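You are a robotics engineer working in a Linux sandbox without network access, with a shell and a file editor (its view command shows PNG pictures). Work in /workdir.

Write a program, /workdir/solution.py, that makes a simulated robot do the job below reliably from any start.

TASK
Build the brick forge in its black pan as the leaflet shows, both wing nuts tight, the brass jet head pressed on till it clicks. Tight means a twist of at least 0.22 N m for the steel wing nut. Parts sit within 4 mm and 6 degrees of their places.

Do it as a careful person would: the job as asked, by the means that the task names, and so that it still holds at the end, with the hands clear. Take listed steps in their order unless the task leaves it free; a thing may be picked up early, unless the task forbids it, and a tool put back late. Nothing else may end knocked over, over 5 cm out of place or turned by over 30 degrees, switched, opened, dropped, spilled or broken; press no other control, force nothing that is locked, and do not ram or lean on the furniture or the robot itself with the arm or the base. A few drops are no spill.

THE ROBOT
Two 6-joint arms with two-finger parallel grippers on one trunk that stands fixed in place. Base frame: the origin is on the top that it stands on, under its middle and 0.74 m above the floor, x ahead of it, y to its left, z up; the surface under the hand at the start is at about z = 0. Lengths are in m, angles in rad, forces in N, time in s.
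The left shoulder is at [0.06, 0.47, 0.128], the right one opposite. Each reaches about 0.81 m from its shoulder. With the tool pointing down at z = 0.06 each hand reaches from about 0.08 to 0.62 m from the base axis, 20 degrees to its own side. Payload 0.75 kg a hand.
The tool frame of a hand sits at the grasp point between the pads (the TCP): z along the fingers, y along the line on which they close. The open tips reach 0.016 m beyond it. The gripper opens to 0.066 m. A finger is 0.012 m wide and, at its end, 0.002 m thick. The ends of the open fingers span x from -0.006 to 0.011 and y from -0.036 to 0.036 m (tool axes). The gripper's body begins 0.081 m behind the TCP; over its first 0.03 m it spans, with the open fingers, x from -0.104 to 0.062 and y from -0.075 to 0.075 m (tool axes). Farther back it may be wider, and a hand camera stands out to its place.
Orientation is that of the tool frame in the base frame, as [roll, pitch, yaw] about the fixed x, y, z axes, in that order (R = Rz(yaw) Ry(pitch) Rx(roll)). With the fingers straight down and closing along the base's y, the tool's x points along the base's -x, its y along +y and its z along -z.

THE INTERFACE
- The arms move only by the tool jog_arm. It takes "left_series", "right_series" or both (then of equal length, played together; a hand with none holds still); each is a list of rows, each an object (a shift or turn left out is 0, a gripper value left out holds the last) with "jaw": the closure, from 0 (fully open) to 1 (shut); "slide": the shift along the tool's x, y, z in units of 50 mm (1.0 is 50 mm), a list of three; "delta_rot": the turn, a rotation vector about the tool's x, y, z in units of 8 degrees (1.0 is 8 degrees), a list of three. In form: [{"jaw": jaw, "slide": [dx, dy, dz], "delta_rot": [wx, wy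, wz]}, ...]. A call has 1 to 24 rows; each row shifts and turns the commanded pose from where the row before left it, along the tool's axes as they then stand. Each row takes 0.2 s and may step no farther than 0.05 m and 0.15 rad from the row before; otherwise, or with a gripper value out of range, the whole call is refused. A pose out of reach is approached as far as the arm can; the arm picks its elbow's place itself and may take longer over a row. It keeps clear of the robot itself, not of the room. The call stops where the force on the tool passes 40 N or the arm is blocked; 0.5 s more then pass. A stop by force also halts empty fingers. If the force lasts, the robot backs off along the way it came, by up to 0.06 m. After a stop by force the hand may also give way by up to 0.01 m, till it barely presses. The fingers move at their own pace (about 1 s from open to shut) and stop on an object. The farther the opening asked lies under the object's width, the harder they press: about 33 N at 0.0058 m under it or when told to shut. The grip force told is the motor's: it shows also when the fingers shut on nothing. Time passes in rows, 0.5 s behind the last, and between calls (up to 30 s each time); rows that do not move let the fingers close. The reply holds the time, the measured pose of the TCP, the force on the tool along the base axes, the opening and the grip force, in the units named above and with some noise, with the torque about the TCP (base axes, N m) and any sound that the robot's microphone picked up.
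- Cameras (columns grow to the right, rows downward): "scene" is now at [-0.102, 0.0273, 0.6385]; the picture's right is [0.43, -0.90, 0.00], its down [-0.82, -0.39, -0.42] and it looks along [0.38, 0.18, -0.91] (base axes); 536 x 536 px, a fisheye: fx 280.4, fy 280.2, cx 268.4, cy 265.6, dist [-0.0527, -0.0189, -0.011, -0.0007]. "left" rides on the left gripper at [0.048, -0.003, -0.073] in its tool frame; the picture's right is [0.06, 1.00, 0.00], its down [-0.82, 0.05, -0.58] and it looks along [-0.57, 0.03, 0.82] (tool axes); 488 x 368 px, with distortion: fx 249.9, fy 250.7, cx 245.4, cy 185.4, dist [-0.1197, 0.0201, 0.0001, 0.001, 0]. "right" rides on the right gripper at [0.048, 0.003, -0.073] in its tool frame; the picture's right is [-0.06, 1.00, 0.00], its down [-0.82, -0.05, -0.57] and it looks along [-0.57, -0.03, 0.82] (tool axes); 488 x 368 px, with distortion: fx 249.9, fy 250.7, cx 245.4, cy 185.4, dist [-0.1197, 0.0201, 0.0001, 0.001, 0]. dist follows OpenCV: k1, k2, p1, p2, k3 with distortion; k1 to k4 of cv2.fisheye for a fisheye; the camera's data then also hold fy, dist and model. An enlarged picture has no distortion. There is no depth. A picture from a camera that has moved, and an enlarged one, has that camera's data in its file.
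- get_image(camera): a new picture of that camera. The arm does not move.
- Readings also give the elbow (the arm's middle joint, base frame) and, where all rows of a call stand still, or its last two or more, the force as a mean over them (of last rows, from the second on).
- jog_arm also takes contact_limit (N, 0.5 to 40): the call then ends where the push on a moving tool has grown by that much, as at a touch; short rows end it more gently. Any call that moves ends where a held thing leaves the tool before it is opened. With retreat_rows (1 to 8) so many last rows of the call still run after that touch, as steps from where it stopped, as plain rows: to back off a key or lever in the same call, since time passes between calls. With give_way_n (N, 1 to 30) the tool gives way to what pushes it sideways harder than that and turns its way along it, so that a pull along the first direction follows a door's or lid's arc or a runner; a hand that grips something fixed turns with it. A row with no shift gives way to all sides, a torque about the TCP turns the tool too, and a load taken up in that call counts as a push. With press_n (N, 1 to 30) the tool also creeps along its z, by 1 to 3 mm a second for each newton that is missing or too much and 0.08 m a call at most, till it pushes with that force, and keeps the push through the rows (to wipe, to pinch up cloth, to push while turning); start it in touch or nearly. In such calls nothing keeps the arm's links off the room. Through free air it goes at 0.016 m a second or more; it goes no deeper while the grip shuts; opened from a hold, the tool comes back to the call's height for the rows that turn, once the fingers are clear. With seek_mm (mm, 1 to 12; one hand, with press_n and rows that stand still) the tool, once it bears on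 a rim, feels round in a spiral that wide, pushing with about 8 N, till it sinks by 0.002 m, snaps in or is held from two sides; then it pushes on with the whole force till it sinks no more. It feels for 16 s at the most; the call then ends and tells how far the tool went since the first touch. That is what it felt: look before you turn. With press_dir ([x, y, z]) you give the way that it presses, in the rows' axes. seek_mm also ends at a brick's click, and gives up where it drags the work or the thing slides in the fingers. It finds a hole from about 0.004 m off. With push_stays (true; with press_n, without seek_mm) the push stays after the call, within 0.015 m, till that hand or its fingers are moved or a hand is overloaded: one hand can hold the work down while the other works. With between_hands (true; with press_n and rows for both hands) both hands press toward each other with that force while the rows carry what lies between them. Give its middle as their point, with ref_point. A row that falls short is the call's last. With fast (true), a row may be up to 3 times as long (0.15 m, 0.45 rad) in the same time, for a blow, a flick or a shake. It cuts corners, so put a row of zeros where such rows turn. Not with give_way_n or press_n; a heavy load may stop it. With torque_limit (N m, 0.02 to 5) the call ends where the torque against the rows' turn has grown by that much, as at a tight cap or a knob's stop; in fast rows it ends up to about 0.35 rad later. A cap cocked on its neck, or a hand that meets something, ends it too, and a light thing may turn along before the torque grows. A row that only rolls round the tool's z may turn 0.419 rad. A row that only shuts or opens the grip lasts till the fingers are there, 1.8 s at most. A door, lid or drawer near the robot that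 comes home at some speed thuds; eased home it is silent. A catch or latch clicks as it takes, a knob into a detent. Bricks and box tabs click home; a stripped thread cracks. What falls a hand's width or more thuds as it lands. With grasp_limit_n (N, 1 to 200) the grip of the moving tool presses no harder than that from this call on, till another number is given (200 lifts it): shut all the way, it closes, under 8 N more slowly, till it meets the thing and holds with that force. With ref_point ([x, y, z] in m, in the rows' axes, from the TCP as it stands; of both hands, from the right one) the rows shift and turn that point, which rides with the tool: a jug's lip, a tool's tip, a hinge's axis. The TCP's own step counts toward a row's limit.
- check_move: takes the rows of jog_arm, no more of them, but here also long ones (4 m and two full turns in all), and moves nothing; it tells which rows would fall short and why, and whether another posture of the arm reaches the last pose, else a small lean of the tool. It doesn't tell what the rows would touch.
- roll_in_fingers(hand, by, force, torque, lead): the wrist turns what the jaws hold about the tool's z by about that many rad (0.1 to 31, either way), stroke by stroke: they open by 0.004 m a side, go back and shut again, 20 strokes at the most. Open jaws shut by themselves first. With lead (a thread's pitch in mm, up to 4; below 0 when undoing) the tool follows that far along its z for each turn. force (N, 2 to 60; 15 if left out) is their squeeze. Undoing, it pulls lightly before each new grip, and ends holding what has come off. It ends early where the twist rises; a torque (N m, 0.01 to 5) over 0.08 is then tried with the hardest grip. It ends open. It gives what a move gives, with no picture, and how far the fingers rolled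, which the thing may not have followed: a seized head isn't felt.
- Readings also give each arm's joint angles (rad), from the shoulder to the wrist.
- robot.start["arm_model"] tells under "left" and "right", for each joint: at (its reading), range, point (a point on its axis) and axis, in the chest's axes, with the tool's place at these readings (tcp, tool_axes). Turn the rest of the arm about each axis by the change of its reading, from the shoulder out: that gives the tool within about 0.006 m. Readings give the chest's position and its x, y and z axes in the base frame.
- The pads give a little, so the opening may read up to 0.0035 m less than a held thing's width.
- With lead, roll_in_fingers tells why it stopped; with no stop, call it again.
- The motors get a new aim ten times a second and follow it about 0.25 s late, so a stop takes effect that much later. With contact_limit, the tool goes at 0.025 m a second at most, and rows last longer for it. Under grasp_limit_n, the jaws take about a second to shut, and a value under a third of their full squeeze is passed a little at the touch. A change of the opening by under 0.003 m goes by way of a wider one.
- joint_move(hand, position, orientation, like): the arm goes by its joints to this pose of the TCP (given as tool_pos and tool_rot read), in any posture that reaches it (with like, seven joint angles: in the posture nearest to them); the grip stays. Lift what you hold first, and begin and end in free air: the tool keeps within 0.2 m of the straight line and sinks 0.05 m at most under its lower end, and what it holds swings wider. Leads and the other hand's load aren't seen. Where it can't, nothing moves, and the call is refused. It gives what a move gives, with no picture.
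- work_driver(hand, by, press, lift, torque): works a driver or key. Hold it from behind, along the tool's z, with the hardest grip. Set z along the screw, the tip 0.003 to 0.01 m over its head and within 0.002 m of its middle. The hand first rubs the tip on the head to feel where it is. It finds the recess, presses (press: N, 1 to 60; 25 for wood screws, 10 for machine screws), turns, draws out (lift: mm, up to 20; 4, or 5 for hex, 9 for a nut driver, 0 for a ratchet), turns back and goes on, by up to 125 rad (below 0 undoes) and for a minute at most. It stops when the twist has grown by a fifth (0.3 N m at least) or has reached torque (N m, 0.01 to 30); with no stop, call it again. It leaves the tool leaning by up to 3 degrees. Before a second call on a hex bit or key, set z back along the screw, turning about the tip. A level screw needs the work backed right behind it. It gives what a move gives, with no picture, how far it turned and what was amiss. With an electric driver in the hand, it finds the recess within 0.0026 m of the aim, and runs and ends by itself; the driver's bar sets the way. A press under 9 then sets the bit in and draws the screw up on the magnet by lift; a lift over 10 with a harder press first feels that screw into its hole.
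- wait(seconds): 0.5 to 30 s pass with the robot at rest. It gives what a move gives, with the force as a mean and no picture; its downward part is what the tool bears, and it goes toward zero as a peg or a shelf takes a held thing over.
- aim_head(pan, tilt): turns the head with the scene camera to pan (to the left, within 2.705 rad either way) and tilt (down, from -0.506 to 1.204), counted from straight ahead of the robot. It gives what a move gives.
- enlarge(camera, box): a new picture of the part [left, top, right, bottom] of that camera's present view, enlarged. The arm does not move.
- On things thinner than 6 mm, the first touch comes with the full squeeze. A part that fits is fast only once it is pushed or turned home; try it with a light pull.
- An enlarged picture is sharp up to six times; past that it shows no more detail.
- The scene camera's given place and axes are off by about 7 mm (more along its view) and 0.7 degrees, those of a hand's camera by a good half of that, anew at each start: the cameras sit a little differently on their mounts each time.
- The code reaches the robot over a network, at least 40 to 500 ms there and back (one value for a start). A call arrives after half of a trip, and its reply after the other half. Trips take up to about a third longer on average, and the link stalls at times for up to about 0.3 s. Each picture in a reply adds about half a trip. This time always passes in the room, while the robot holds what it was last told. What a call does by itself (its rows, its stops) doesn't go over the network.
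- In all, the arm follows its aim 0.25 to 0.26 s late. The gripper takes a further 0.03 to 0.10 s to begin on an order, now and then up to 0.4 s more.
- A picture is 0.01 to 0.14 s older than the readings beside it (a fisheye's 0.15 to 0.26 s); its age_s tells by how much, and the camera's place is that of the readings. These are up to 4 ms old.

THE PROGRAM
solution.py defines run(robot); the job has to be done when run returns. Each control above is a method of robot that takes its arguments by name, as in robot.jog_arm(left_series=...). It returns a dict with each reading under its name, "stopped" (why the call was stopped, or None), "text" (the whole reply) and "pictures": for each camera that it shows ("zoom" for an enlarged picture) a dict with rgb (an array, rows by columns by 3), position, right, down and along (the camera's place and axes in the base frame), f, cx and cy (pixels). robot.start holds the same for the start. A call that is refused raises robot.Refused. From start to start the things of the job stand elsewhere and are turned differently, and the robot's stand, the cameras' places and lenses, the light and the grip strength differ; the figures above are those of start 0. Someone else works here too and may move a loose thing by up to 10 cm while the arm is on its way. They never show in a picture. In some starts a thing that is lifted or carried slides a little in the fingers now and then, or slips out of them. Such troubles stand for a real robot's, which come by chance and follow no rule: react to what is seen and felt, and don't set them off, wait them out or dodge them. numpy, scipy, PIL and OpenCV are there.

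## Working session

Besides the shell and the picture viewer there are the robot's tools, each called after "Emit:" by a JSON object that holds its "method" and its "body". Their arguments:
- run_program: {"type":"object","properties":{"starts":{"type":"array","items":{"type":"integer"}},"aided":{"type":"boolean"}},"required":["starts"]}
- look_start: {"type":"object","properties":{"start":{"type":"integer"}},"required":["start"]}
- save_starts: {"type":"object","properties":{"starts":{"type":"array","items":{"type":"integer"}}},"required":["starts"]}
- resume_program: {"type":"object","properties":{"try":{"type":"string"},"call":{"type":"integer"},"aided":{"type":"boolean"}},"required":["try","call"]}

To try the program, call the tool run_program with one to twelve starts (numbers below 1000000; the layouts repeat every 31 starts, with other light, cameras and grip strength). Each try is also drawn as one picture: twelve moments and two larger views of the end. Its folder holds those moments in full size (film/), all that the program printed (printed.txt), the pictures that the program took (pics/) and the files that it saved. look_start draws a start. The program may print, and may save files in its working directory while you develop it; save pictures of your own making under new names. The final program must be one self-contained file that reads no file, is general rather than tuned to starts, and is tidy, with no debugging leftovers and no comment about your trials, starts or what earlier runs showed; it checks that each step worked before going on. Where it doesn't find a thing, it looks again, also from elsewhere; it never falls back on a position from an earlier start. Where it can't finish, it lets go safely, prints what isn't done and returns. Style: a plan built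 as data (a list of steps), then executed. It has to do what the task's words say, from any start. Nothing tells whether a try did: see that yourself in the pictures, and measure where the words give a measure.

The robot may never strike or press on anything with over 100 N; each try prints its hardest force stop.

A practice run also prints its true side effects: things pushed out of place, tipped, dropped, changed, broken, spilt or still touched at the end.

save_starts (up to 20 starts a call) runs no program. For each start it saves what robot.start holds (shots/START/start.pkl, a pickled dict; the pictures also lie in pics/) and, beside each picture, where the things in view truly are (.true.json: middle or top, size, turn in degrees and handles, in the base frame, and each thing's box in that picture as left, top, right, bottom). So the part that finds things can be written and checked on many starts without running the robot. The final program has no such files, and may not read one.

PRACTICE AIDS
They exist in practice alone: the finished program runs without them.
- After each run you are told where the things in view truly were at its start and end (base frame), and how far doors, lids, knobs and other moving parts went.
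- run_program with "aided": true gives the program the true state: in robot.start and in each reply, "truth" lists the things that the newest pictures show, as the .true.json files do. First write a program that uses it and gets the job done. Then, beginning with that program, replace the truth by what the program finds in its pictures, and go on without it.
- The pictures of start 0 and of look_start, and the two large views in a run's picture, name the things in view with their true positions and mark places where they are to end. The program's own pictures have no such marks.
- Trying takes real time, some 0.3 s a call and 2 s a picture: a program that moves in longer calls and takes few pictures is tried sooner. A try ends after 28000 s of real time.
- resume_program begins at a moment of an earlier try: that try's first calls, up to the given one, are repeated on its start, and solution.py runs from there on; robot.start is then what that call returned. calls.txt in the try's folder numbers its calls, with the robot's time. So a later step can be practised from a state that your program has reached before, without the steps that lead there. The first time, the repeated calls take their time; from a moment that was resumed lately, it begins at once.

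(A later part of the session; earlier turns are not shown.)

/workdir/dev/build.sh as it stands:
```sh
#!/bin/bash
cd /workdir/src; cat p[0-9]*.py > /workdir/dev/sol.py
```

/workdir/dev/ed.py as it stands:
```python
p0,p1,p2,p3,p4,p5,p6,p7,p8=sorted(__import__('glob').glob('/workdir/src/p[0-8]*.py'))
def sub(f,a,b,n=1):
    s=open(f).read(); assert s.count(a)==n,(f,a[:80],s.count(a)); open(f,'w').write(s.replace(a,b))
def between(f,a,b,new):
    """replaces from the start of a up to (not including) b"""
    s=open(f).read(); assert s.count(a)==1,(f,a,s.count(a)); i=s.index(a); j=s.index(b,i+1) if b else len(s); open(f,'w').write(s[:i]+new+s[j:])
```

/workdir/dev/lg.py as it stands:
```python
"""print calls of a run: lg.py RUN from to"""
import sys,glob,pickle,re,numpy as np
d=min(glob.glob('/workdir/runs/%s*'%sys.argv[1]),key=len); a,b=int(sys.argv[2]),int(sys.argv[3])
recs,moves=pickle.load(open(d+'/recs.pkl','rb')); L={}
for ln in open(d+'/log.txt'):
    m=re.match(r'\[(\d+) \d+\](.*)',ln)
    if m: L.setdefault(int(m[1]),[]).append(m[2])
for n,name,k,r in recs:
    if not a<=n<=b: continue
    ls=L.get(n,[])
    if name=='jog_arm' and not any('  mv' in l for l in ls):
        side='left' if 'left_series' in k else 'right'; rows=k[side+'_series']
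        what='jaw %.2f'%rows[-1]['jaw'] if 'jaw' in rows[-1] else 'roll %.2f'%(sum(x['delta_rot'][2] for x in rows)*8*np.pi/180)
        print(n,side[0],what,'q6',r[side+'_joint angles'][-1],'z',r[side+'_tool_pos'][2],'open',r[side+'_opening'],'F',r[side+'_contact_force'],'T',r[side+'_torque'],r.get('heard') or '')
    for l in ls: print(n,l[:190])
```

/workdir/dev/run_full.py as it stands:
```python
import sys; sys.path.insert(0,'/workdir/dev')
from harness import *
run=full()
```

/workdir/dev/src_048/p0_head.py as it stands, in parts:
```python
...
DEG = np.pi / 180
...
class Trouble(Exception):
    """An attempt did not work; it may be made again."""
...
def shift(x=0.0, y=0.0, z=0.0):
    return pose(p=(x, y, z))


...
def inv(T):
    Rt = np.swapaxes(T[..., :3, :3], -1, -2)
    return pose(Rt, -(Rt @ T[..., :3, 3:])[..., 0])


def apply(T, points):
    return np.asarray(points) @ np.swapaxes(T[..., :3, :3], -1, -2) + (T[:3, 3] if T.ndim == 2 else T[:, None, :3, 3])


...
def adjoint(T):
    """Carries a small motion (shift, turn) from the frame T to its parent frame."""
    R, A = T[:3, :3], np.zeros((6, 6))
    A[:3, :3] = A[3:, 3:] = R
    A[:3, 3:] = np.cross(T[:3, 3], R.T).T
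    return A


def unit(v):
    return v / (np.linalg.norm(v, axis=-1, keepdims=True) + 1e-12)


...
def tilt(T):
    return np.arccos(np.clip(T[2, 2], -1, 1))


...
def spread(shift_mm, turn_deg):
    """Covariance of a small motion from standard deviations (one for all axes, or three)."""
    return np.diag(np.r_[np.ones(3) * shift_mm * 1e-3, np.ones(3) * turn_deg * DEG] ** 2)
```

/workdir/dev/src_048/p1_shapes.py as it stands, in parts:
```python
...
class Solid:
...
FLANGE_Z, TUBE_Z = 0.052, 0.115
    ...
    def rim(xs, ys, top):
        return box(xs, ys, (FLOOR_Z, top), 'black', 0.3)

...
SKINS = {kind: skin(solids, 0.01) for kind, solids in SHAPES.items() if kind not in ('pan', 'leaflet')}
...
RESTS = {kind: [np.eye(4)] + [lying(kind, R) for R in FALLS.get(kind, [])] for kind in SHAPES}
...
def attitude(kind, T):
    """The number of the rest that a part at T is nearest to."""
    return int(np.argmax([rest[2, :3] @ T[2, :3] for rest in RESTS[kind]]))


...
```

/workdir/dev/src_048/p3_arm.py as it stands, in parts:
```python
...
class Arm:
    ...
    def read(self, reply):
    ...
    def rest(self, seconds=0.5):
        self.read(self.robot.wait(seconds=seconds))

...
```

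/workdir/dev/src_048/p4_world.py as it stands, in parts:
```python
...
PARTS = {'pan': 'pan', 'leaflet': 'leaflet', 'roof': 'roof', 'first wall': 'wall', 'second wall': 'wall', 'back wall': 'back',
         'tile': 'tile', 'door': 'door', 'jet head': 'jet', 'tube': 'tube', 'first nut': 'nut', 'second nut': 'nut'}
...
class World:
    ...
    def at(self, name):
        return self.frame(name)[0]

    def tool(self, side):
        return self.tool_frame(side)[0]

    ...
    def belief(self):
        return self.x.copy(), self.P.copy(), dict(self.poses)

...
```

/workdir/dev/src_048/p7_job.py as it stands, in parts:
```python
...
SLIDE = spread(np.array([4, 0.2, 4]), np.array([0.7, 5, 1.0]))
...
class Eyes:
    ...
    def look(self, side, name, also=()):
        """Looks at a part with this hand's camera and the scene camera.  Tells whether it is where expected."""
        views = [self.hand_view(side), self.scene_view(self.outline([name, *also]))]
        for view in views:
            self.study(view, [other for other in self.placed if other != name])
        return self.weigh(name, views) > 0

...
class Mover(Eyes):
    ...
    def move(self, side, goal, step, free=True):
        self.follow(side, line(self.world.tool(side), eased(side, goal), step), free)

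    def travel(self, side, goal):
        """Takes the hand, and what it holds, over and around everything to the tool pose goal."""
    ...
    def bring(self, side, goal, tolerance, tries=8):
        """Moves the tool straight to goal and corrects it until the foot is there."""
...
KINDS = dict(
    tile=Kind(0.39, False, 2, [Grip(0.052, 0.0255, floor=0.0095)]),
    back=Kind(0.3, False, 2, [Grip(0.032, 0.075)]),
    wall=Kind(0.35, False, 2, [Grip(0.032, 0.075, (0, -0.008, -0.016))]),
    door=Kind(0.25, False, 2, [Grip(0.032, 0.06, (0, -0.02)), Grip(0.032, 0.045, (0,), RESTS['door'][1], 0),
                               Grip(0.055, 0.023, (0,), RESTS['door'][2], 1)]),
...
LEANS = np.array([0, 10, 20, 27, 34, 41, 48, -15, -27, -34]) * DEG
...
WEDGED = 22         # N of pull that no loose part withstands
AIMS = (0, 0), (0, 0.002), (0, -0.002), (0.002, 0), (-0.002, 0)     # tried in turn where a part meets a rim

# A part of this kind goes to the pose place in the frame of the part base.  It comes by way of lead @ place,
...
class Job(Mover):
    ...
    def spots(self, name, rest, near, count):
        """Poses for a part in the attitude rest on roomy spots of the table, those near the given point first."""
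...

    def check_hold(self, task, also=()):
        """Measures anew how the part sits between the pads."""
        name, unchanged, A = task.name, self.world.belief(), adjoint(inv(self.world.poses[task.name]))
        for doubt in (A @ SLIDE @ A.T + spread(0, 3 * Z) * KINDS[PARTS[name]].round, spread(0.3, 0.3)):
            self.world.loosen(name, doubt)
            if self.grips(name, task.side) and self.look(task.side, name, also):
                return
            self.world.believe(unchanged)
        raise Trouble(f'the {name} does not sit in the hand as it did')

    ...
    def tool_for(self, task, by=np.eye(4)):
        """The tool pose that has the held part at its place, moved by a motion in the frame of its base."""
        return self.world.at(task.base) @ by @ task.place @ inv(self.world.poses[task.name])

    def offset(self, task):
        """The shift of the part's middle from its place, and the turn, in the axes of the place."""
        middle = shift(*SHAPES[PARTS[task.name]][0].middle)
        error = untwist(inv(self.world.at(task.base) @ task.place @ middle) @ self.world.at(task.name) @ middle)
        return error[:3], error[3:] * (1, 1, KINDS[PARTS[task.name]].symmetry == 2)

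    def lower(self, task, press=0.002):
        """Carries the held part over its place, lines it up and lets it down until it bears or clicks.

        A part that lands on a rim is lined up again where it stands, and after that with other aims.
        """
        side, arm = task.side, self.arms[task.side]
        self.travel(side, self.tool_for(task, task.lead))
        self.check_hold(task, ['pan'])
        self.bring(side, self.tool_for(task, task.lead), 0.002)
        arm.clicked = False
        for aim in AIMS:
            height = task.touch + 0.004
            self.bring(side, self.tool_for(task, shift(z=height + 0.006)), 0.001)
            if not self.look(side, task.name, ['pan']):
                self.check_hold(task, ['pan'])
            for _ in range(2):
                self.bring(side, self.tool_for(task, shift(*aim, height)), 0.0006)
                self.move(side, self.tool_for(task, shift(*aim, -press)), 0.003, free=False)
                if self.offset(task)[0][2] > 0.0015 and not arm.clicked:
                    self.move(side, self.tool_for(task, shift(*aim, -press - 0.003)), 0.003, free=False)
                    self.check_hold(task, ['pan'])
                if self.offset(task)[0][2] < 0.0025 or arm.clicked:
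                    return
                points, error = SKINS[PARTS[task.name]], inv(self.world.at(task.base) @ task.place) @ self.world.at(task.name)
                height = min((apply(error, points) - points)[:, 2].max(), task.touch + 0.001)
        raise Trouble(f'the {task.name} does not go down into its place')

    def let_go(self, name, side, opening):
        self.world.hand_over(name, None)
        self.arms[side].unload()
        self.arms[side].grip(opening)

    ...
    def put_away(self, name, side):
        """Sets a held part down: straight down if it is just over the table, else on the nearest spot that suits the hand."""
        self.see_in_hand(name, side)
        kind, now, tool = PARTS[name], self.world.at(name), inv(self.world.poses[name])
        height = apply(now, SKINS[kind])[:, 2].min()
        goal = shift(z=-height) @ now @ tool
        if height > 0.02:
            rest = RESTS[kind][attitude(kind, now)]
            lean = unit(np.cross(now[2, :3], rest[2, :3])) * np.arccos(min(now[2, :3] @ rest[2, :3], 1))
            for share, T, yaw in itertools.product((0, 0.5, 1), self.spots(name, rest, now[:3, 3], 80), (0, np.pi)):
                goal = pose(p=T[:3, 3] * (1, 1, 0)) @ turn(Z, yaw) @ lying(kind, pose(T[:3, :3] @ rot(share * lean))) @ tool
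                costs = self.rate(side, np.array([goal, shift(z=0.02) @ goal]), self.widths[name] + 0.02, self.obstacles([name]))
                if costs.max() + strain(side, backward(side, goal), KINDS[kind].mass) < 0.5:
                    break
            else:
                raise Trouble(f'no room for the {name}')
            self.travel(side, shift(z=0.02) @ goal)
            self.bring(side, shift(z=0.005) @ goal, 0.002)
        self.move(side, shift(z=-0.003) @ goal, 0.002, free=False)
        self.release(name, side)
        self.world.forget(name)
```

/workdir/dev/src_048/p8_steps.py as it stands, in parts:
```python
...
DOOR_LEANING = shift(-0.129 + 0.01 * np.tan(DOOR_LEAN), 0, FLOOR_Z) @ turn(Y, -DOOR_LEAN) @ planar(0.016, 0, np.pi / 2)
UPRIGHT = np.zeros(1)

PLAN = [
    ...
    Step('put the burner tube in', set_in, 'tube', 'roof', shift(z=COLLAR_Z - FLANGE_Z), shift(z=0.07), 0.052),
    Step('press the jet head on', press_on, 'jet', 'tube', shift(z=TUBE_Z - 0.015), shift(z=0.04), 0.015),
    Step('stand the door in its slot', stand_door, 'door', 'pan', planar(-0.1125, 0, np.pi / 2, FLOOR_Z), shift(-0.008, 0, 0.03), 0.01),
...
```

```bash
cd /workdir/dev; python - <<'E'
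from ed import *
sub(p7,'''    def check_hold(self, task, also=()):
        """Measures anew how the part sits between the pads."""
        name, unchanged, A = task.name, self.world.belief(), adjoint(inv(self.world.poses[task.name]))
        for doubt in (A @ SLIDE @ A.T + spread(0, 3 * Z) * KINDS[PARTS[name]].round, spread(0.3, 0.3)):
''','''    def check_hold(self, task, also=(), pushed=False):
        """Measures anew how the part sits between the pads.  A round one may have spun and, if pushed, tipped sideways."""
        name, unchanged, A = task.name, self.world.belief(), adjoint(inv(self.world.poses[task.name]))
        play = spread(0, 3 * Z) + pushed * A @ spread(0, 3 * X) @ A.T
        for doubt in (A @ SLIDE @ A.T + play * KINDS[PARTS[name]].round, spread(0.3, 0.3)):
''')
s=open(p7).read()
a=s.index("    def lower(self, task, press=0.002):"); b=s.index("    def let_go(")
s=s[:a]+'''    def descend(self, task, aim, gently):
        """Lets the held part down and tells whether it gets to its place.  Gently, it stops where it bears on the first rim."""
        arm = self.arms[task.side]

        def sink(height):
            self.move(task.side, self.tool_for(task, shift(*aim, height)), 0.003, free=False)
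            return 0 if arm.clicked else self.offset(task)[0][2]

        if not gently or sink(task.touch - 0.007) < task.touch - 0.0035:
            if sink(-0.002) < 0.0015:
                return True
            sink(-0.005)
        self.check_hold(task, ['pan'], pushed=self.offset(task)[0][2] > 0.005)
        return self.offset(task)[0][2] < 0.0025 or arm.clicked

    def lower(self, task):
        """Carries the held part over its place, lines it up and lets it down until it bears or clicks.

        A part that lands on a rim is lined up again where it stands, and after that with other aims.
        """
        side = task.side
        self.travel(side, self.tool_for(task, task.lead))
        self.check_hold(task, ['pan'])
        self.bring(side, self.tool_for(task, task.lead), 0.002)
        self.arms[side].clicked = False
        for aim in AIMS:
            height = task.touch + 0.004
            self.bring(side, self.tool_for(task, shift(z=height + 0.006)), 0.001)
            if not self.look(side, task.name, ['pan']):
                self.check_hold(task, ['pan'])
            for gently in (True, False):
                self.bring(side, self.tool_for(task, shift(*aim, height)), 0.0006)
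                if self.descend(task, aim, gently):
                    return
                points, error = SKINS[PARTS[task.name]], inv(self.world.at(task.base) @ task.place) @ self.world.at(task.name)
                height = min((apply(error, points) - points)[:, 2].max(), task.touch + 0.001)
            if tilt(task.tool @ self.world.poses[task.name]) > SWUNG:
                break
        self.move(side, self.tool_for(task, shift(z=task.touch + 0.01)), 0.005)
        raise Trouble(f'the {task.name} does not go down into its place')

'''+s[b:]
open(p7,'w').write(s)
sub(p7,"AIMS = (0, 0), (0, 0.002), (0, -0.002), (0.002, 0), (-0.002, 0)     # tried in turn where a part meets a rim\n",
"AIMS = (0, 0), (0.002, 0), (0, 0.002), (0, -0.002), (-0.002, 0)     # tried in turn where a part meets a rim\nSWUNG = 20 * DEG    # a part that has swung so far between the pads is gripped anew\n")
sub(p7,'''            rest = RESTS[kind][attitude(kind, now)]
            lean = unit(np.cross(now[2, :3], rest[2, :3])) * np.arccos(min(now[2, :3] @ rest[2, :3], 1))
            for share, T, yaw in itertools.product((0, 0.5, 1), self.spots(name, rest, now[:3, 3], 80), (0, np.pi)):
''','''            rest, up = RESTS[kind][attitude(kind, now)], -tool[:3, 2]
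            lean = unit(np.cross(up, rest[2, :3])) * np.arccos(min(up @ rest[2, :3], 1))
            for share, T, yaw in itertools.product(np.linspace(0, 1, 7), self.spots(name, rest, now[:3, 3], 80), (0, np.pi)):
''')
sub(p8,"shift(z=TUBE_Z - 0.015), shift(z=0.04), 0.015),","shift(z=TUBE_Z - 0.015), shift(z=0.04), 0.015, SEEING),")
sub(p8,"UPRIGHT = np.zeros(1)\n","UPRIGHT, SEEING = np.zeros(1), LEANS[LEANS >= 0]     # at other leans, a held part hides its own place from the hand's camera\n")
E
cd ..; bash dev/build.sh; sed -n 1,68p dev/harness.py | cut -c1-200; grep -n "def tilt" -A3 src/p0*; ls runs/046_start216/*.pkl
```

```text
"""wraps the robot for logging; saves overlays and job states"""
import sys; sys.path.insert(0,'/workdir/dev')
from dv import *
import builtins, traceback
class Log:
    f=None; n=0; t=0; recs=[]
def log(*a):
    if Log.f is None: Log.f=open('log.txt','w')
    builtins.print('[%d %.0f]'%(Log.n,Log.t),*a,file=Log.f,flush=True)
sol.print=log
class Wrap:
    def __init__(s,robot): s._r=robot; s.start=robot.start; s.Refused=robot.Refused; s.truth=robot.start.get('truth')
    def __getattr__(s,name):
        f=getattr(s._r,name)
        def g(**k):
            r=f(**k); Log.n+=1; Log.t=r.get('time_s',Log.t)
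            if r.get('truth'): s.truth=r['truth']
            if r.get('stopped'): log('STOPPED',r['stopped'])
            Log.recs.append((Log.n,name,k,{a:b for a,b in r.items() if a!='pictures'}))
            for ln in r['text'].split('\n'):
                if any(w in ln.lower() for w in ('sound','heard','click','thud','crack','short')): log('TEXT',ln[:200])
            return r
        return g
MM=np.r_[[1e3]*3,[1/DEG]*3]
def patch(save=True):
    study=Job.study
    def study2(s,view,names,*a,**k):
        w=s.world
        if save: snapshot(s,view,names)
        fits=study(s,view,names,*a,**k)
        log('look',view.camera,*['| %s %.2f/%d %s'%(n,f.share,f.count,(f.motion*MM).round(1).tolist() if f.share>.3 and np.abs(f.motion*MM).max()>1 else '') for n,f in fits.items()],vs_truth(s,names[-
        if save and names[-1]!='pan': cv2.imwrite('v%04d.jpg'%Log.n,overlay(w,view,names,hands=False)[...,::-1])
        return fits
    Job.study=study2
    follow=Arm.follow; Log.moves=[]
    def follow2(s,qs,free=True,**k):
        q0=s.q.copy(); r=follow(s,qs,free,**k)
        Log.moves.append(dict(n=Log.n,side=s.side,q0=q0,aim=np.array(qs)[-1],q=s.q.copy(),cmd=s.command.copy(),way=s.way.copy(),load=s.load,free=free,stop=r,bias=s.bias.copy(),rows=len(qs)))
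        e=untwist(inv(pose(p=forward(s.side,s.q)[-1][:3,3]))@forward(s.side,qs[-1])[-1]@inv(pose(forward(s.side,s.q)[-1][:3,:3])))*MM
        log('  mv',s.side,len(qs),'err',e.round(1).tolist(),'F',s.force.tolist(),'' if free else 'contact'); return r
    Arm.follow=follow2
def snapshot(job,view,names):
    r=job.robot; attach(job,None); rgb=view.rgb; lens=job.lens; job.lens={k:v for k,v in lens.items() if k!='rgb'}
    view.rgb=cv2.imencode('.jpg',rgb,[cv2.IMWRITE_JPEG_QUALITY,98,cv2.IMWRITE_JPEG_SAMPLING_FACTOR,cv2.IMWRITE_JPEG_SAMPLING_FACTOR_444])[1]
    pickle.dump((job,view,names),open('s%04d.pkl'%Log.n,'wb')); view.rgb=rgb; attach(job,r)
def snap(run,n):
    job,view,names=pickle.load(open(min(glob.glob('/workdir/runs/%s*'%run),key=len)+'/s%04d.pkl'%n,'rb')); view.rgb=cv2.imdecode(view.rgb,1); view.T=job.world.at(view.camera); return job,view,names
def checkpoint(job,tag):
    r=job.robot; attach(job,None)
    pickle.dump((job,Log.n),open('state_%s.pkl'%tag,'wb')); attach(job,r); log('CHECKPOINT',tag)
def attach(job,r):
    job.robot=job.world.robot=r
    for a in job.arms.values(): a.robot=r; a.reply={k:v for k,v in a.reply.items() if k!='pictures'}
def restore(path,r):
    job,Log.n=pickle.load(open(path,'rb')); attach(job,r); return job
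def guarded(f):
    def run(robot):
        t=time.process_time(); t0=time.strftime('%H:%M:%S')
        try: f(Wrap(robot))
        except SystemError: pass
        except Exception: log(traceback.format_exc()); builtins.print(traceback.format_exc()[-600:])
        pickle.dump((Log.recs,getattr(Log,'moves',None)),open('recs.pkl','wb')); builtins.print('cpu %.0f sim %.0f calls %d wall %s-%s'%(time.process_time()-t,Log.t,Log.n,t0,time.strftime('%H:%M:%S'))
    return run
def aided_start(robot):
    job=Job(robot); w=job.world
    put_truth(w,robot.start['truth'])
    return job

92:def tilt(T):
93-    return np.arccos(np.clip(T[2, 2], -1, 1))
94-
95-
runs/046_start216/recs.pkl
runs/046_start216/s0014.pkl
runs/046_start216/s0016.pkl
runs/046_start216/s0018.pkl
runs/046_start216/s0025.pkl
runs/046_start216/s0027.pkl
runs/046_start216/s0029.pkl
runs/046_start216/s0034.pkl
runs/046_start216/s0037.pkl
runs/046_start216/s0044.pkl
runs/046_start216/s0049.pkl
runs/046_start216/s0055.pkl
runs/046_start216/s0059.pkl
runs/046_start216/s0068.pkl
runs/046_start216/s0077.pkl
runs/046_start216/s0080.pkl
runs/046_start216/s0082.pkl
runs/046_start216/s0088.pkl
runs/046_start216/s0091.pkl
runs/046_start216/s0096.pkl
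runs/046_start216/s0099.pkl
runs/046_start216/s0114.pkl
runs/046_start216/s0121.pkl
runs/046_start216/s0124.pkl
runs/046_start216/s0126.pkl
runs/046_start216/s0131.pkl
runs/046_start216/s0137.pkl
runs/046_start216/s0141.pkl
runs/046_start216/s0155.pkl
runs/046_start216/s0161.pkl
runs/046_start216/s0164.pkl
runs/046_start216/s0167.pkl
runs/046_start216/s0172.pkl
runs/046_start216/s0178.pkl
runs/046_start216/s0186.pkl
runs/046_start216/s0196.pkl
runs/046_start216/s0203.pkl
runs/046_start216/s0206.pkl
runs/046_start216/s0208.pkl
runs/046_start216/s0213.pkl
runs/046_start216/s0219.pkl
runs/046_start216/s0223.pkl
runs/046_start216/s0231.pkl
runs/046_start216/s0238.pkl
runs/046_start216/s0241.pkl
runs/046_start216/s0244.pkl
runs/046_start216/s0249.pkl
runs/046_start216/s0256.pkl
runs/046_start216/s0271.pkl
runs/046_start216/s0290.pkl
runs/046_start216/s0308.pkl
runs/046_start216/s0333.pkl
runs/046_start216/s0336.pkl
runs/046_start216/s0338.pkl
runs/046_start216/s0343.pkl
runs/046_start216/s0350.pkl
runs/046_start216/s0358.pkl
runs/046_start216/s0366.pkl
runs/046_start216/s0369.pkl
runs/046_start216/s0371.pkl
runs/046_start216/s0376.pkl
runs/046_start216/s0384.pkl
runs/046_start216/s0405.pkl
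runs/046_start216/s0427.pkl
runs/046_start216/s0446.pkl
runs/046_start216/s0451.pkl
runs/046_start216/s0465.pkl
runs/046_start216/s0488.pkl
runs/046_start216/s0491.pkl
runs/046_start216/s0499.pkl
runs/046_start216/s0521.pkl
runs/046_start216/s0562.pkl
runs/046_start216/s0565.pkl
runs/046_start216/s0573.pkl
runs/046_start216/s0584.pkl
runs/046_start216/s0587.pkl
runs/046_start216/s0594.pkl
runs/046_start216/s0599.pkl
runs/046_start216/s0601.pkl
runs/046_start216/s0606.pkl
runs/046_start216/s0612.pkl
runs/046_start216/s0620.pkl
runs/046_start216/s0628.pkl
runs/046_start216/s0633.pkl
runs/046_start216/s0636.pkl
runs/046_start216/s0641.pkl
runs/046_start216/s0646.pkl
runs/046_start216/s0654.pkl
runs/046_start216/s0661.pkl
runs/046_start216/s0676.pkl
runs/046_start216/s0681.pkl
runs/046_start216/s0684.pkl
runs/046_start216/s0689.pkl
runs/046_start216/s0695.pkl
runs/046_start216/s0703.pkl
runs/046_start216/s0714.pkl
runs/046_start216/s0719.pkl
runs/046_start216/s0721.pkl
runs/046_start216/s0726.pkl
runs/046_start216/s0733.pkl
runs/046_start216/s0741.pkl
runs/046_start216/s0750.pkl
runs/046_start216/s0755.pkl
runs/046_start216/s0757.pkl
runs/046_start216/s0762.pkl
runs/046_start216/s0767.pkl
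runs/046_start216/s0773.pkl
runs/046_start216/s0786.pkl
runs/046_start216/s0802.pkl
runs/046_start216/s0806.pkl
runs/046_start216/s0808.pkl
runs/046_start216/s0810.pkl
runs/046_start216/s0815.pkl
runs/046_start216/s0820.pkl
runs/046_start216/s0825.pkl
runs/046_start216/s0841.pkl
runs/046_start216/s0844.pkl
runs/046_start216/s0846.pkl
runs/046_start216/s0851.pkl
runs/046_start216/s0856.pkl
runs/046_start216/s0859.pkl
runs/046_start216/s0867.pkl
runs/046_start216/s0878.pkl
runs/046_start216/s0891.pkl
runs/046_start216/s0895.pkl
runs/046_start216/state_1.pkl
runs/046_start216/state_10.pkl
runs/046_start216/state_11.pkl
runs/046_start216/state_12.pkl
runs/046_start216/state_13.pkl
runs/046_start216/state_14.pkl
runs/046_start216/state_15.pkl
runs/046_start216/state_16.pkl
runs/046_start216/state_2.pkl
runs/046_start216/state_3.pkl
runs/046_start216/state_4.pkl
runs/046_start216/state_5.pkl
runs/046_start216/state_6.pkl
runs/046_start216/state_7.pkl
runs/046_start216/state_8.pkl
runs/046_start216/state_9.pkl
```

```bash
cd /workdir; cp dev/run_full.py solution.py; df -h /workdir | tail -1
```

```text
/dev/vda        252G  8.2G   73G  11% /
```

Emit:
{"method": "run_program", "body": {"starts": [309,312,313,314,315,316,317,318,319,320], "aided": true}}

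```text
start 309: the program ran to its end; ended at 1678 s after 975 calls; force stops 1, the hardest at 40 N; side effects: none; picture: runs/049_start309/film.png
truly, at the start (base frame, m): orange hearth tile middle [0.391, 0.424, 0.013], turned 99.0 degrees; back wall brick middle [0.515, 0.058, 0.043], turned -105.0 degrees; long wall brick middle [0.485, 0.285, 0.043], turned -13.0 degrees; long wall brick middle [0.233, 0.31, 0.043], turned -146.0 degrees; orange door brick middle [0.161, -0.086, 0.028], turned -173.0 degrees; forge roof middle [0.387, -0.305, 0.031], turned 109.0 degrees; burner tube middle [0.346, -0.193, 0.015], turned 120.0 degrees; steel wing nut middle [0.146, 0.199, 0.013], turned -168.0 degrees; steel wing nut middle [0.36, 0.147, 0.013], turned -164.0 degrees; brass jet head middle [0.374, -0.123, 0.027], turned -56.0 degrees
truly, at the end (base frame, m): orange hearth tile middle [0.369, 0.001, 0.041], turned 90.0 degrees; back wall brick middle [0.462, 0.0, 0.071], turned -90.0 degrees; long wall brick middle [0.37, -0.047, 0.07], turned -90.0 degrees; long wall brick middle [0.371, 0.048, 0.07], turned -90.0 degrees; orange door brick middle [0.275, 0.001, 0.056], turned -90.0 degrees; forge roof middle [0.388, 0.0, 0.143], turned 90.0 degrees; burner tube middle [0.388, 0.0, 0.179], turned 170.0 degrees; steel wing nut middle [0.386, 0.089, 0.153], turned 90.0 degrees; steel wing nut middle [0.386, -0.089, 0.152], turned 94.0 degrees; brass jet head middle [0.388, 0.0, 0.248], turned -154.0 degrees
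[95] stand the back wall: the left arm was stopped in row 4 (left hand): the force on the tool passed its limit at 40 N (the readings are from after the stop); the commanded pose is now the measured one
[731] put the burner tube in: the tube lies otherwise than it seemed from afar
[975] The forge is built.
cpu 127 sim 1678 calls 975 wall 15:19:06-15:54:00

start 312: the program ran to its end; ended at 469 s after 320 calls; force stops 0; side effects: none; picture: runs/049_start312/film.png
truly, at the start (base frame, m): orange hearth tile middle [0.37, 0.148, 0.012], turned -113.0 degrees; back wall brick middle [0.575, 0.227, 0.043], turned -175.0 degrees; long wall brick middle [0.376, 0.262, 0.043], turned 109.0 degrees; long wall brick middle [0.376, 0.36, 0.043], turned -98.0 degrees; orange door brick middle [0.063, -0.194, 0.028], turned 149.0 degrees; forge roof middle [0.383, -0.214, 0.031], turned 68.0 degrees; burner tube middle [0.145, -0.318, 0.058], turned 54.0 degrees; steel wing nut middle [0.202, 0.22, 0.013], turned 166.0 degrees; steel wing nut middle [0.614, 0.289, 0.013], turned 19.0 degrees; brass jet head middle [0.396, -0.421, 0.027], turned -173.0 degrees; leaflet middle [0.631, -0.279, 0.133], turned -89.0 degrees
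truly, at the end (base frame, m): orange hearth tile middle [0.367, 0.152, 0.012], turned -114.0 degrees; back wall brick middle [0.575, 0.227, 0.043], turned -175.0 degrees; long wall brick middle [0.376, 0.262, 0.043], turned 109.0 degrees; long wall brick middle [0.376, 0.36, 0.043], turned -98.0 degrees; orange door brick middle [0.063, -0.194, 0.028], turned 149.0 degrees; forge roof middle [0.383, -0.214, 0.031], turned 68.0 degrees; burner tube middle [0.145, -0.318, 0.058], turned 54.0 degrees; steel wing nut middle [0.202, 0.22, 0.013], turned 166.0 degrees; steel wing nut middle [0.614, 0.289, 0.013], turned 19.0 degrees; brass jet head middle [0.396, -0.421, 0.027], turned -173.0 degrees
[46] lay the hearth tile: the tile is wedged under the pan
[85] lay the hearth tile: the tile is wedged under the pan
[121] lay the hearth tile: the tile is wedged under the pan
[156] lay the hearth tile: the tile is wedged under the pan
[191] lay the hearth tile: the tile is wedged under the pan
[227] lay the hearth tile: the tile is wedged under the pan
[262] lay the hearth tile: the tile is wedged under the pan
[299] lay the hearth tile: the tile is wedged under the pan
[299] Stopped: could not lay the hearth tile.  Not done: lay the hearth tile, stand the back wall, stand the right wall, stand the left wall, lay the roof on, start the left wing nut, run the left wing nut down, start the right wing nut, run the right wing nut down, tighten the right wing nut, tighten the left wing nut, tighten the right wing nut again, put the burner tube in, press the jet head on, stand the door in its slot
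cpu 86 sim 466 calls 320 wall 15:18:24-15:30:03

start 313: the program ran to its end; ended at 1143 s after 780 calls; force stops 0; side effects: none; picture: runs/049_start313/film.png
truly, at the start (base frame, m): orange hearth tile middle [0.324, 0.228, 0.013], turned -36.0 degrees; back wall brick middle [0.299, 0.433, 0.043], turned -114.0 degrees; long wall brick middle [0.503, 0.44, 0.043], turned -85.0 degrees; long wall brick middle [0.559, 0.251, 0.043], turned 40.0 degrees; orange door brick middle [0.092, -0.207, 0.028], turned 103.0 degrees; forge roof middle [0.341, -0.134, 0.031], turned 8.0 degrees; burner tube middle [-0.004, -0.269, 0.058], turned -126.0 degrees; steel wing nut middle [0.173, 0.087, 0.013], turned 129.0 degrees; steel wing nut middle [0.062, 0.131, 0.013], turned -172.0 degrees; brass jet head middle [0.324, -0.336, 0.027], turned 13.0 degrees; leaflet middle [0.578, -0.248, 0.133], turned -88.0 degrees
truly, at the end (base frame, m): orange hearth tile middle [0.319, 0.051, 0.041], turned 90.0 degrees; back wall brick middle [0.412, 0.049, 0.071], turned -89.0 degrees; long wall brick middle [0.319, 0.098, 0.07], turned -90.0 degrees; long wall brick middle [0.321, 0.004, 0.07], turned 90.0 degrees; orange door brick middle [0.224, 0.051, 0.056], turned 90.0 degrees; forge roof middle [0.338, 0.049, 0.143], turned 90.0 degrees; burner tube middle [0.338, 0.049, 0.179], turned 80.0 degrees; steel wing nut middle [0.336, -0.039, 0.152], turned 95.0 degrees; steel wing nut middle [0.336, 0.139, 0.153], turned -82.0 degrees; brass jet head middle [0.337, 0.049, 0.248], turned -18.0 degrees
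[95] stand the back wall: the left arm was stopped in row 11 (left hand): the held thing left the tool; the commanded pose is now the measured one
[264] lay the roof on: the right arm was stopped in row 3 (right hand): the held thing left the tool; the commanded pose is now the measured one
[780] The forge is built.
cpu 92 sim 1143 calls 780 wall 15:18:24-15:44:50

start 314: the program ran to its end; ended at 1009 s after 806 calls; force stops 0; side effects: none; picture: runs/049_start314/film.png
truly, at the start (base frame, m): orange hearth tile middle [0.184, -0.034, 0.013], turned -165.0 degrees; back wall brick middle [0.201, 0.18, 0.043], turned -61.0 degrees; long wall brick middle [0.403, 0.211, 0.043], turned 136.0 degrees; long wall brick middle [0.433, 0.429, 0.043], turned -92.0 degrees; orange door brick middle [0.225, -0.232, 0.028], turned 70.0 degrees; forge roof middle [0.407, -0.212, 0.031], turned -85.0 degrees; burner tube middle [0.235, -0.362, 0.064], turned 114.0 degrees; steel wing nut middle [0.178, 0.293, 0.013], turned -105.0 degrees; steel wing nut middle [0.215, 0.381, 0.013], turned 150.0 degrees; brass jet head middle [0.044, -0.272, 0.027], turned -67.0 degrees; leaflet middle [0.621, -0.259, 0.133], turned -90.0 degrees
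truly, at the end (base frame, m): orange hearth tile middle [0.369, 0.001, 0.041], turned -90.0 degrees; back wall brick middle [0.462, 0.001, 0.071], turned -90.0 degrees; long wall brick middle [0.37, -0.047, 0.07], turned -91.0 degrees; long wall brick middle [0.37, 0.047, 0.07], turned -90.0 degrees; orange door brick middle [0.274, 0.0, 0.056], turned 89.0 degrees; forge roof middle [0.387, 0.0, 0.143], turned -90.0 degrees; burner tube middle [0.387, 0.0, 0.179], turned 121.0 degrees; steel wing nut middle [0.386, 0.089, 0.153], turned 101.0 degrees; steel wing nut middle [0.387, -0.089, 0.152], turned -93.0 degrees; brass jet head middle [0.387, 0.0, 0.248], turned -11.0 degrees
[806] The forge is built.
cpu 82 sim 1008 calls 806 wall 15:18:44-15:42:40

start 315: the program ran to its end; ended at 1226 s after 803 calls; force stops 0; side effects: none; picture: runs/049_start315/film.png
truly, at the start (base frame, m): orange hearth tile middle [0.166, 0.28, 0.013], turned -34.0 degrees; back wall brick middle [0.559, 0.112, 0.043], turned 172.0 degrees; long wall brick middle [0.357, 0.244, 0.043], turned -94.0 degrees; long wall brick middle [0.311, 0.406, 0.043], turned -176.0 degrees; orange door brick middle [0.146, 0.13, 0.028], turned -135.0 degrees; forge roof middle [0.385, -0.334, 0.031], turned -95.0 degrees; burner tube middle [0.225, -0.179, 0.058], turned -57.0 degrees; steel wing nut middle [0.104, -0.01, 0.013], turned 47.0 degrees; steel wing nut middle [0.183, -0.064, 0.013], turned -104.0 degrees; brass jet head middle [0.139, -0.174, 0.027], turned 43.0 degrees
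truly, at the end (base frame, m): orange hearth tile middle [0.369, -0.05, 0.041], turned 90.0 degrees; back wall brick middle [0.462, -0.049, 0.071], turned 90.0 degrees; long wall brick middle [0.37, -0.003, 0.07], turned -90.0 degrees; long wall brick middle [0.371, -0.097, 0.07], turned 90.0 degrees; orange door brick middle [0.275, -0.051, 0.056], turned -90.0 degrees; forge roof middle [0.388, -0.049, 0.143], turned -90.0 degrees; burner tube middle [0.388, -0.049, 0.179], turned -57.0 degrees; steel wing nut middle [0.386, 0.039, 0.153], turned 99.0 degrees; steel wing nut middle [0.387, -0.139, 0.152], turned -92.0 degrees; brass jet head middle [0.388, -0.049, 0.248], turned 69.0 degrees; leaflet middle [0.62, -0.392, 0.133], turned -90.0 degrees
[80] lay the hearth tile: the tile is not seen in its place
[618] tighten the left wing nut: the first nut is not seen on its rod
[803] The forge is built.
cpu 83 sim 1225 calls 803 wall 15:18:24-15:45:24

start 316: the program ran to its end; ended at 983 s after 749 calls; force stops 0; side effects: none; picture: runs/049_start316/film.png
truly, at the start (base frame, m): orange hearth tile middle [0.115, 0.148, 0.013], turned -144.0 degrees; back wall brick middle [0.296, 0.18, 0.043], turned -69.0 degrees; long wall brick middle [0.175, 0.317, 0.043], turned -172.0 degrees; long wall brick middle [0.467, 0.247, 0.043], turned -79.0 degrees; orange door brick middle [0.367, -0.414, 0.028], turned 179.0 degrees; forge roof middle [0.386, -0.251, 0.031], turned 86.0 degrees; burner tube middle [0.403, -0.536, 0.058], turned 177.0 degrees; steel wing nut middle [0.328, 0.323, 0.013], turned 79.0 degrees; steel wing nut middle [0.141, 0.02, 0.013], turned 41.0 degrees; brass jet head middle [0.201, -0.257, 0.03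], turned -22.0 degrees; leaflet middle [0.612, -0.359, 0.133], turned -86.0 degrees
truly, at the end (base frame, m): orange hearth tile middle [0.369, 0.001, 0.041], turned -90.0 degrees; back wall brick middle [0.462, 0.001, 0.071], turned -90.0 degrees; long wall brick middle [0.369, 0.047, 0.07], turned -90.0 degrees; long wall brick middle [0.371, -0.047, 0.07], turned -90.0 degrees; orange door brick middle [0.274, 0.0, 0.056], turned -90.0 degrees; forge roof middle [0.387, 0.0, 0.143], turned 90.0 degrees; burner tube middle [0.387, 0.001, 0.179], turned 171.0 degrees; steel wing nut middle [0.386, 0.089, 0.153], turned -79.0 degrees; steel wing nut middle [0.386, -0.089, 0.152], turned 84.0 degrees; brass jet head middle [0.387, 0.001, 0.248], turned -25.0 degrees; leaflet middle [0.612, -0.359, 0.133], turned -86.0 degrees
[633] press the jet head on: the jet head is not where it should be
[645] press the jet head on: the jet head lies otherwise than it seemed from afar
[749] The forge is built.
cpu 79 sim 983 calls 749 wall 15:18:46-15:41:53

start 317: the program ran to its end; ended at 1018 s after 755 calls; force stops 0; side effects: none; picture: runs/049_start317/film.png
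truly, at the start (base frame, m): orange hearth tile middle [0.192, 0.243, 0.013], turned 135.0 degrees; back wall brick middle [0.333, 0.292, 0.043], turned 103.0 degrees; long wall brick middle [0.137, 0.073, 0.043], turned 41.0 degrees; long wall brick middle [0.476, 0.208, 0.043], turned -129.0 degrees; orange door brick middle [0.195, -0.056, 0.028], turned 53.0 degrees; forge roof middle [0.366, -0.247, 0.031], turned -80.0 degrees; burner tube middle [0.338, -0.461, 0.058], turned -88.0 degrees; steel wing nut middle [0.564, 0.359, 0.013], turned 146.0 degrees; steel wing nut middle [0.472, 0.357, 0.013], turned 138.0 degrees; brass jet head middle [0.134, -0.218, 0.027], turned -129.0 degrees; leaflet middle [0.617, -0.215, 0.133], turned -88.0 degrees
truly, at the end (base frame, m): orange hearth tile middle [0.369, 0.001, 0.041], turned 90.0 degrees; back wall brick middle [0.462, 0.001, 0.071], turned 90.0 degrees; long wall brick middle [0.371, -0.046, 0.07], turned -90.0 degrees; long wall brick middle [0.37, 0.048, 0.07], turned -90.0 degrees; orange door brick middle [0.275, 0.0, 0.056], turned 90.0 degrees; forge roof middle [0.388, 0.001, 0.143], turned -90.0 degrees; burner tube middle [0.388, 0.002, 0.179], turned -91.0 degrees; steel wing nut middle [0.386, 0.089, 0.153], turned -81.0 degrees; steel wing nut middle [0.386, -0.089, 0.152], turned -98.0 degrees; brass jet head middle [0.388, 0.002, 0.248], turned -97.0 degrees
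[755] The forge is built.
cpu 84 sim 1018 calls 755 wall 15:18:24-15:42:20

start 318: the program ran to its end; ended at 1042 s after 777 calls; force stops 0; side effects: none; picture: runs/049_start318/film.png
truly, at the start (base frame, m): orange hearth tile middle [0.396, 0.222, 0.013], turned 78.0 degrees; back wall brick middle [0.585, 0.089, 0.043], turned 1.0 degrees; long wall brick middle [0.601, 0.204, 0.043], turned 178.0 degrees; long wall brick middle [0.471, 0.374, 0.043], turned 106.0 degrees; orange door brick middle [0.247, -0.475, 0.028], turned -153.0 degrees; forge roof middle [0.385, -0.252, 0.031], turned 5.0 degrees; burner tube middle [0.228, -0.329, 0.064], turned -174.0 degrees; steel wing nut middle [0.403, 0.141, 0.013], turned 119.0 degrees; steel wing nut middle [0.15, 0.113, 0.013], turned -179.0 degrees; brass jet head middle [0.159, -0.237, 0.027], turned -5.0 degrees; leaflet middle [0.617, -0.239, 0.133], turned -91.0 degrees
truly, at the end (base frame, m): orange hearth tile middle [0.37, 0.0, 0.041], turned 90.0 degrees; back wall brick middle [0.462, 0.0, 0.071], turned -90.0 degrees; long wall brick middle [0.37, 0.048, 0.07], turned -90.0 degrees; long wall brick middle [0.37, -0.047, 0.07], turned 90.0 degrees; orange door brick middle [0.275, 0.001, 0.056], turned -90.0 degrees; forge roof middle [0.388, 0.001, 0.143], turned -90.0 degrees; burner tube middle [0.387, 0.0, 0.179], turned -143.0 degrees; steel wing nut middle [0.386, -0.089, 0.152], turned 87.0 degrees; steel wing nut middle [0.386, 0.089, 0.153], turned 102.0 degrees; brass jet head middle [0.387, 0.0, 0.248], turned 29.0 degrees
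[777] The forge is built.
cpu 79 sim 1042 calls 777 wall 15:19:04-15:43:19

start 319: the program ran to its end; ended at 1159 s after 1382 calls; force stops 0; side effects: none; picture: runs/049_start319/film.png
truly, at the start (base frame, m): orange hearth tile middle [0.454, 0.227, 0.013], turned 90.0 degrees; back wall brick middle [0.155, 0.041, 0.043], turned 72.0 degrees; long wall brick middle [0.243, 0.26, 0.043], turned -81.0 degrees; long wall brick middle [0.536, 0.368, 0.043], turned 92.0 degrees; orange door brick middle [0.063, -0.212, 0.028], turned -1.0 degrees; forge roof middle [0.356, -0.144, 0.031], turned 167.0 degrees; burner tube middle [0.181, -0.206, 0.058], turned 60.0 degrees; steel wing nut middle [0.328, 0.385, 0.013], turned -71.0 degrees; steel wing nut middle [0.162, 0.374, 0.013], turned -156.0 degrees; brass jet head middle [0.178, -0.059, 0.027], turned 114.0 degrees; leaflet middle [0.611, -0.326, 0.133], turned -90.0 degrees
truly, at the end (base frame, m): orange hearth tile middle [0.37, 0.001, 0.041], turned 90.0 degrees; long wall brick middle [0.37, -0.047, 0.07], turned -91.0 degrees; long wall brick middle [0.37, 0.048, 0.07], turned 90.0 degrees; orange door brick middle [0.275, 0.001, 0.056], turned -90.0 degrees; forge roof middle [0.388, 0.001, 0.143], turned 90.0 degrees; burner tube middle [0.388, 0.001, 0.179], turned 51.0 degrees; steel wing nut middle [0.386, 0.089, 0.153], turned 97.0 degrees; steel wing nut middle [0.386, -0.089, 0.152], turned -88.0 degrees; brass jet head middle [0.388, 0.001, 0.248], turned 55.0 degrees; leaflet middle [0.611, -0.326, 0.133], turned -90.0 degrees
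[1382] The forge is built.
cpu 97 sim 1159 calls 1382 wall 15:18:44-15:47:48

start 320: the program ran to its end; ended at 1124 s after 842 calls; force stops 0; side effects: none; picture: runs/049_start320/film.png
truly, at the start (base frame, m): orange hearth tile middle [0.16, -0.061, 0.013], turned 149.0 degrees; back wall brick middle [0.597, 0.262, 0.043], turned 119.0 degrees; long wall brick middle [0.149, 0.125, 0.043], turned -161.0 degrees; long wall brick middle [0.326, 0.379, 0.043], turned 147.0 degrees; orange door brick middle [0.207, -0.207, 0.028], turned -96.0 degrees; forge roof middle [0.371, -0.154, 0.031], turned 13.0 degrees; burner tube middle [0.193, -0.394, 0.058], turned 115.0 degrees; steel wing nut middle [0.516, 0.054, 0.013], turned -106.0 degrees; steel wing nut middle [0.185, 0.288, 0.013], turned -145.0 degrees; brass jet head middle [0.336, -0.494, 0.027], turned 137.0 degrees; leaflet middle [0.623, -0.341, 0.133], turned -92.0 degrees
truly, at the end (base frame, m): orange hearth tile middle [0.369, 0.0, 0.041], turned 90.0 degrees; back wall brick middle [0.462, 0.001, 0.071], turned 90.0 degrees; long wall brick middle [0.369, -0.048, 0.07], turned 90.0 degrees; long wall brick middle [0.369, 0.048, 0.07], turned 90.0 degrees; orange door brick middle [0.275, 0.001, 0.056], turned -90.0 degrees; forge roof middle [0.387, 0.001, 0.143], turned -90.0 degrees; burner tube middle [0.388, 0.001, 0.179], turned -12.0 degrees; steel wing nut middle [0.387, -0.089, 0.152], turned -84.0 degrees; steel wing nut middle [0.386, 0.089, 0.153], turned -80.0 degrees; brass jet head middle [0.388, 0.001, 0.248], turned 171.0 degrees; leaflet middle [0.623, -0.341, 0.133], turned -92.0 degrees
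[61] lay the hearth tile: the tube has been moved
[774] stand the door in its slot: the door is not seen in its place
[842] The forge is built.
cpu 98 sim 1124 calls 842 wall 15:18:44-15:44:53
```

```bash
cd /workdir; python dev/lg.py 049_start309 70 100 | cut -c1-150 | grep -v "look scene *$"| tail -24; echo; python dev/lg.py 049_start315 68 81 | cut -c1-150; grep -E "OFFSET tile|PICK tile" runs/049_start315/log.txt; echo; grep -E "STEP" runs/049_start319/log.txt | tail -11 | cut -c1-50 | tr '\n' ';'
```

```text
81    mv left 3 err [0.2, -0.5, -0.8, -0.0, -0.2, 0.1] F [0.4, -0.1, 1.5] 
82  look left | back wall 0.91/74   TRUE d[3, -2, -1] tilt 0/0
83    mv left 4 err [0.4, 0.3, -1.0, 0.1, 0.3, 0.1] F [-4.6, 2.5, 0.9] 
84  look left | back wall 0.89/55 [-0.1, 0.2, -1.4, 0.0, 0.1, -0.0]  TRUE d[3, -2, -1] tilt 0/0
85 l jaw 1.00 q6 -1.412 z 0.0765 open 0.0319 F [6.1, -4.1, 1.5] T [0.1, 0.06, -0.07] 
87    mv left 1 err [2.5, 0.8, -0.1, -0.1, -0.6, -0.2] F [-9.4, 5.8, 0.6] contact
88    mv left 1 err [3.4, 2.1, 0.2, -0.1, -0.7, -0.2] F [-9.3, 5.0, 0.5] contact
90  look left | pan 0.55/14  | tile 0.73/19   TRUE d[3, -2, -2] tilt 0/1
90  look scene | pan 0.83/127  | tile 0.98/108   TRUE d[3, -2, -2] tilt 0/0
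90  look left | back wall 0.86/60 [-3.1, 0.0, -0.2, 0.3, -0.1, 0.0]  TRUE d[1, -5, -1] tilt 1/1
90  look scene | back wall 0.96/86 [3.3, -1.4, 0.4, -0.8, 0.0, -0.1]  TRUE d[3, -2, -1] tilt 1/0
91    mv left 4 err [-0.9, -0.1, 0.7, -0.1, -0.3, -0.2] F [7.0, -4.6, -4.2] 
93  look left | pan 0.74/15  | tile 0.99/38   TRUE d[3, -2, -2] tilt 0/0
93  look scene | pan 0.82/126  | tile 0.98/99   TRUE d[3, -2, -2] tilt 0/0
93  look left | back wall 0.92/56 [-3.4, 0.3, -0.1, 0.2, 0.0, 0.1]  TRUE d[3, -5, -2] tilt 1/1
93  look scene | back wall 0.95/116 [3.7, -0.7, 0.5, -0.3, -0.0, -0.1]  TRUE d[4, -2, -1] tilt 1/0
94    mv left 3 err [-0.3, 0.0, 1.8, 0.1, -0.4, 0.1] F [-8.4, 5.7, -3.4] 
95  STOPPED stopped in row 4 (left hand): the force on the tool passed its limit at 40 N (the readings are from after the stop); the commanded pose is
95    mv left 9 err [-53.0, -44.9, 58.0, -2.3, -3.9, 9.4] F [-7.2, 4.0, -3.9] 
95  PRINT stand the back wall: the left arm was stopped in row 4 (left hand): the force on the tool passed its limit at 40 N (the readings are from af
98  look left | back wall 0.86/66 [10.5, 0.3, 0.8, 0.1, -10.2, -0.0]  TRUE d[3, -5, 0] tilt 4/4
98  look scene | back wall 0.94/94 [3.3, -1.0, -0.2, -0.9, 0.1, -0.1]  TRUE d[4, -2, -1] tilt 4/3
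99    mv left 7 err [-0.7, 0.5, -2.7, 0.3, -0.5, -0.2] F [-1.1, 1.6, 4.4] contact
100 l roll 0.00 q6 -1.218 z 0.0772 open 0.0319 F [-7.9, 4.0, -2.5] T [-0.1, -0.13, 0.14] 

68    mv left 1 err [0.9, 0.5, -0.3, -0.1, 0.1, 0.1] F [-2.4, 8.2, -4.5] 
69    mv left 1 err [1.0, -0.0, -0.0, -0.1, -0.0, -0.2] F [-3.2, 9.2, -3.5] 
70    mv left 1 err [0.5, 2.1, -0.5, 0.5, 0.1, 0.2] F [-0.8, 2.0, -3.0] 
71    mv left 1 err [-0.7, 0.3, -0.0, -0.1, 0.1, 0.2] F [0.0, -0.5, -2.5] 
72    mv left 4 err [-0.5, 0.1, -0.5, -0.1, -0.2, -0.2] F [0.4, -1.0, -2.7] contact
73    mv left 2 err [-0.3, -0.3, -2.3, -0.2, -0.0, -0.2] F [-0.6, 0.3, 1.3] contact
74    mv left 6 err [-5.2, -0.9, -0.9, -0.2, 0.1, 0.1] F [7.2, -14.6, -7.5] contact
75 l roll 0.01 q6 1.443 z 0.0543 open 0.0517 F [2.4, -4.2, -3.1] T [0.08, -0.07, 0.05] 
76 l jaw 0.09 q6 1.443 z 0.0561 open 0.0598 F [2.2, -3.7, 0.4] T [0.1, 0.05, 0.08] 
78    mv left 7 err [-0.5, -0.5, -2.0, 0.2, 0.2, -0.1] F [3.3, -7.3, -0.9] 
80  look left | pan 0.91/161  
80  look scene | pan 0.84/158  
80  look left | tile 0.96/110 [-6.3, 0.6, -0.7, -0.1, 0.5, 0.0]  TRUE d[7, -6, 0] tilt 0/1
80  look scene  TRUE d[7, -6, 0] tilt 0/1
80  PRINT lay the hearth tile: the tile is not seen in its place
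[35 82] PICK tile left cost 3.1 lean -41 open 0.066 at [0.165, 0.272, 0.0] 56
[89 160] OFFSET tile [-0.9, 0.1, -3.4] [-0.1, 0.2, 0.0] {}

[198 262] STEP lay the roof on;[255 328] STEP start the left wing nut;[288 380] STEP run the left wing nut down;[333 463] STEP start the right wing nut;[1042 694] STEP run the right wing nut down;[1085 776] STEP tighten the right wing nut;[1134 842] STEP tighten the left wing nut;[1221 946] STEP tighten the right wing nut again;[1246 979] STEP put the burner tube in;[1283 1024] STEP press the jet head on;[1326 1080] STEP stand the door in its slot;
```

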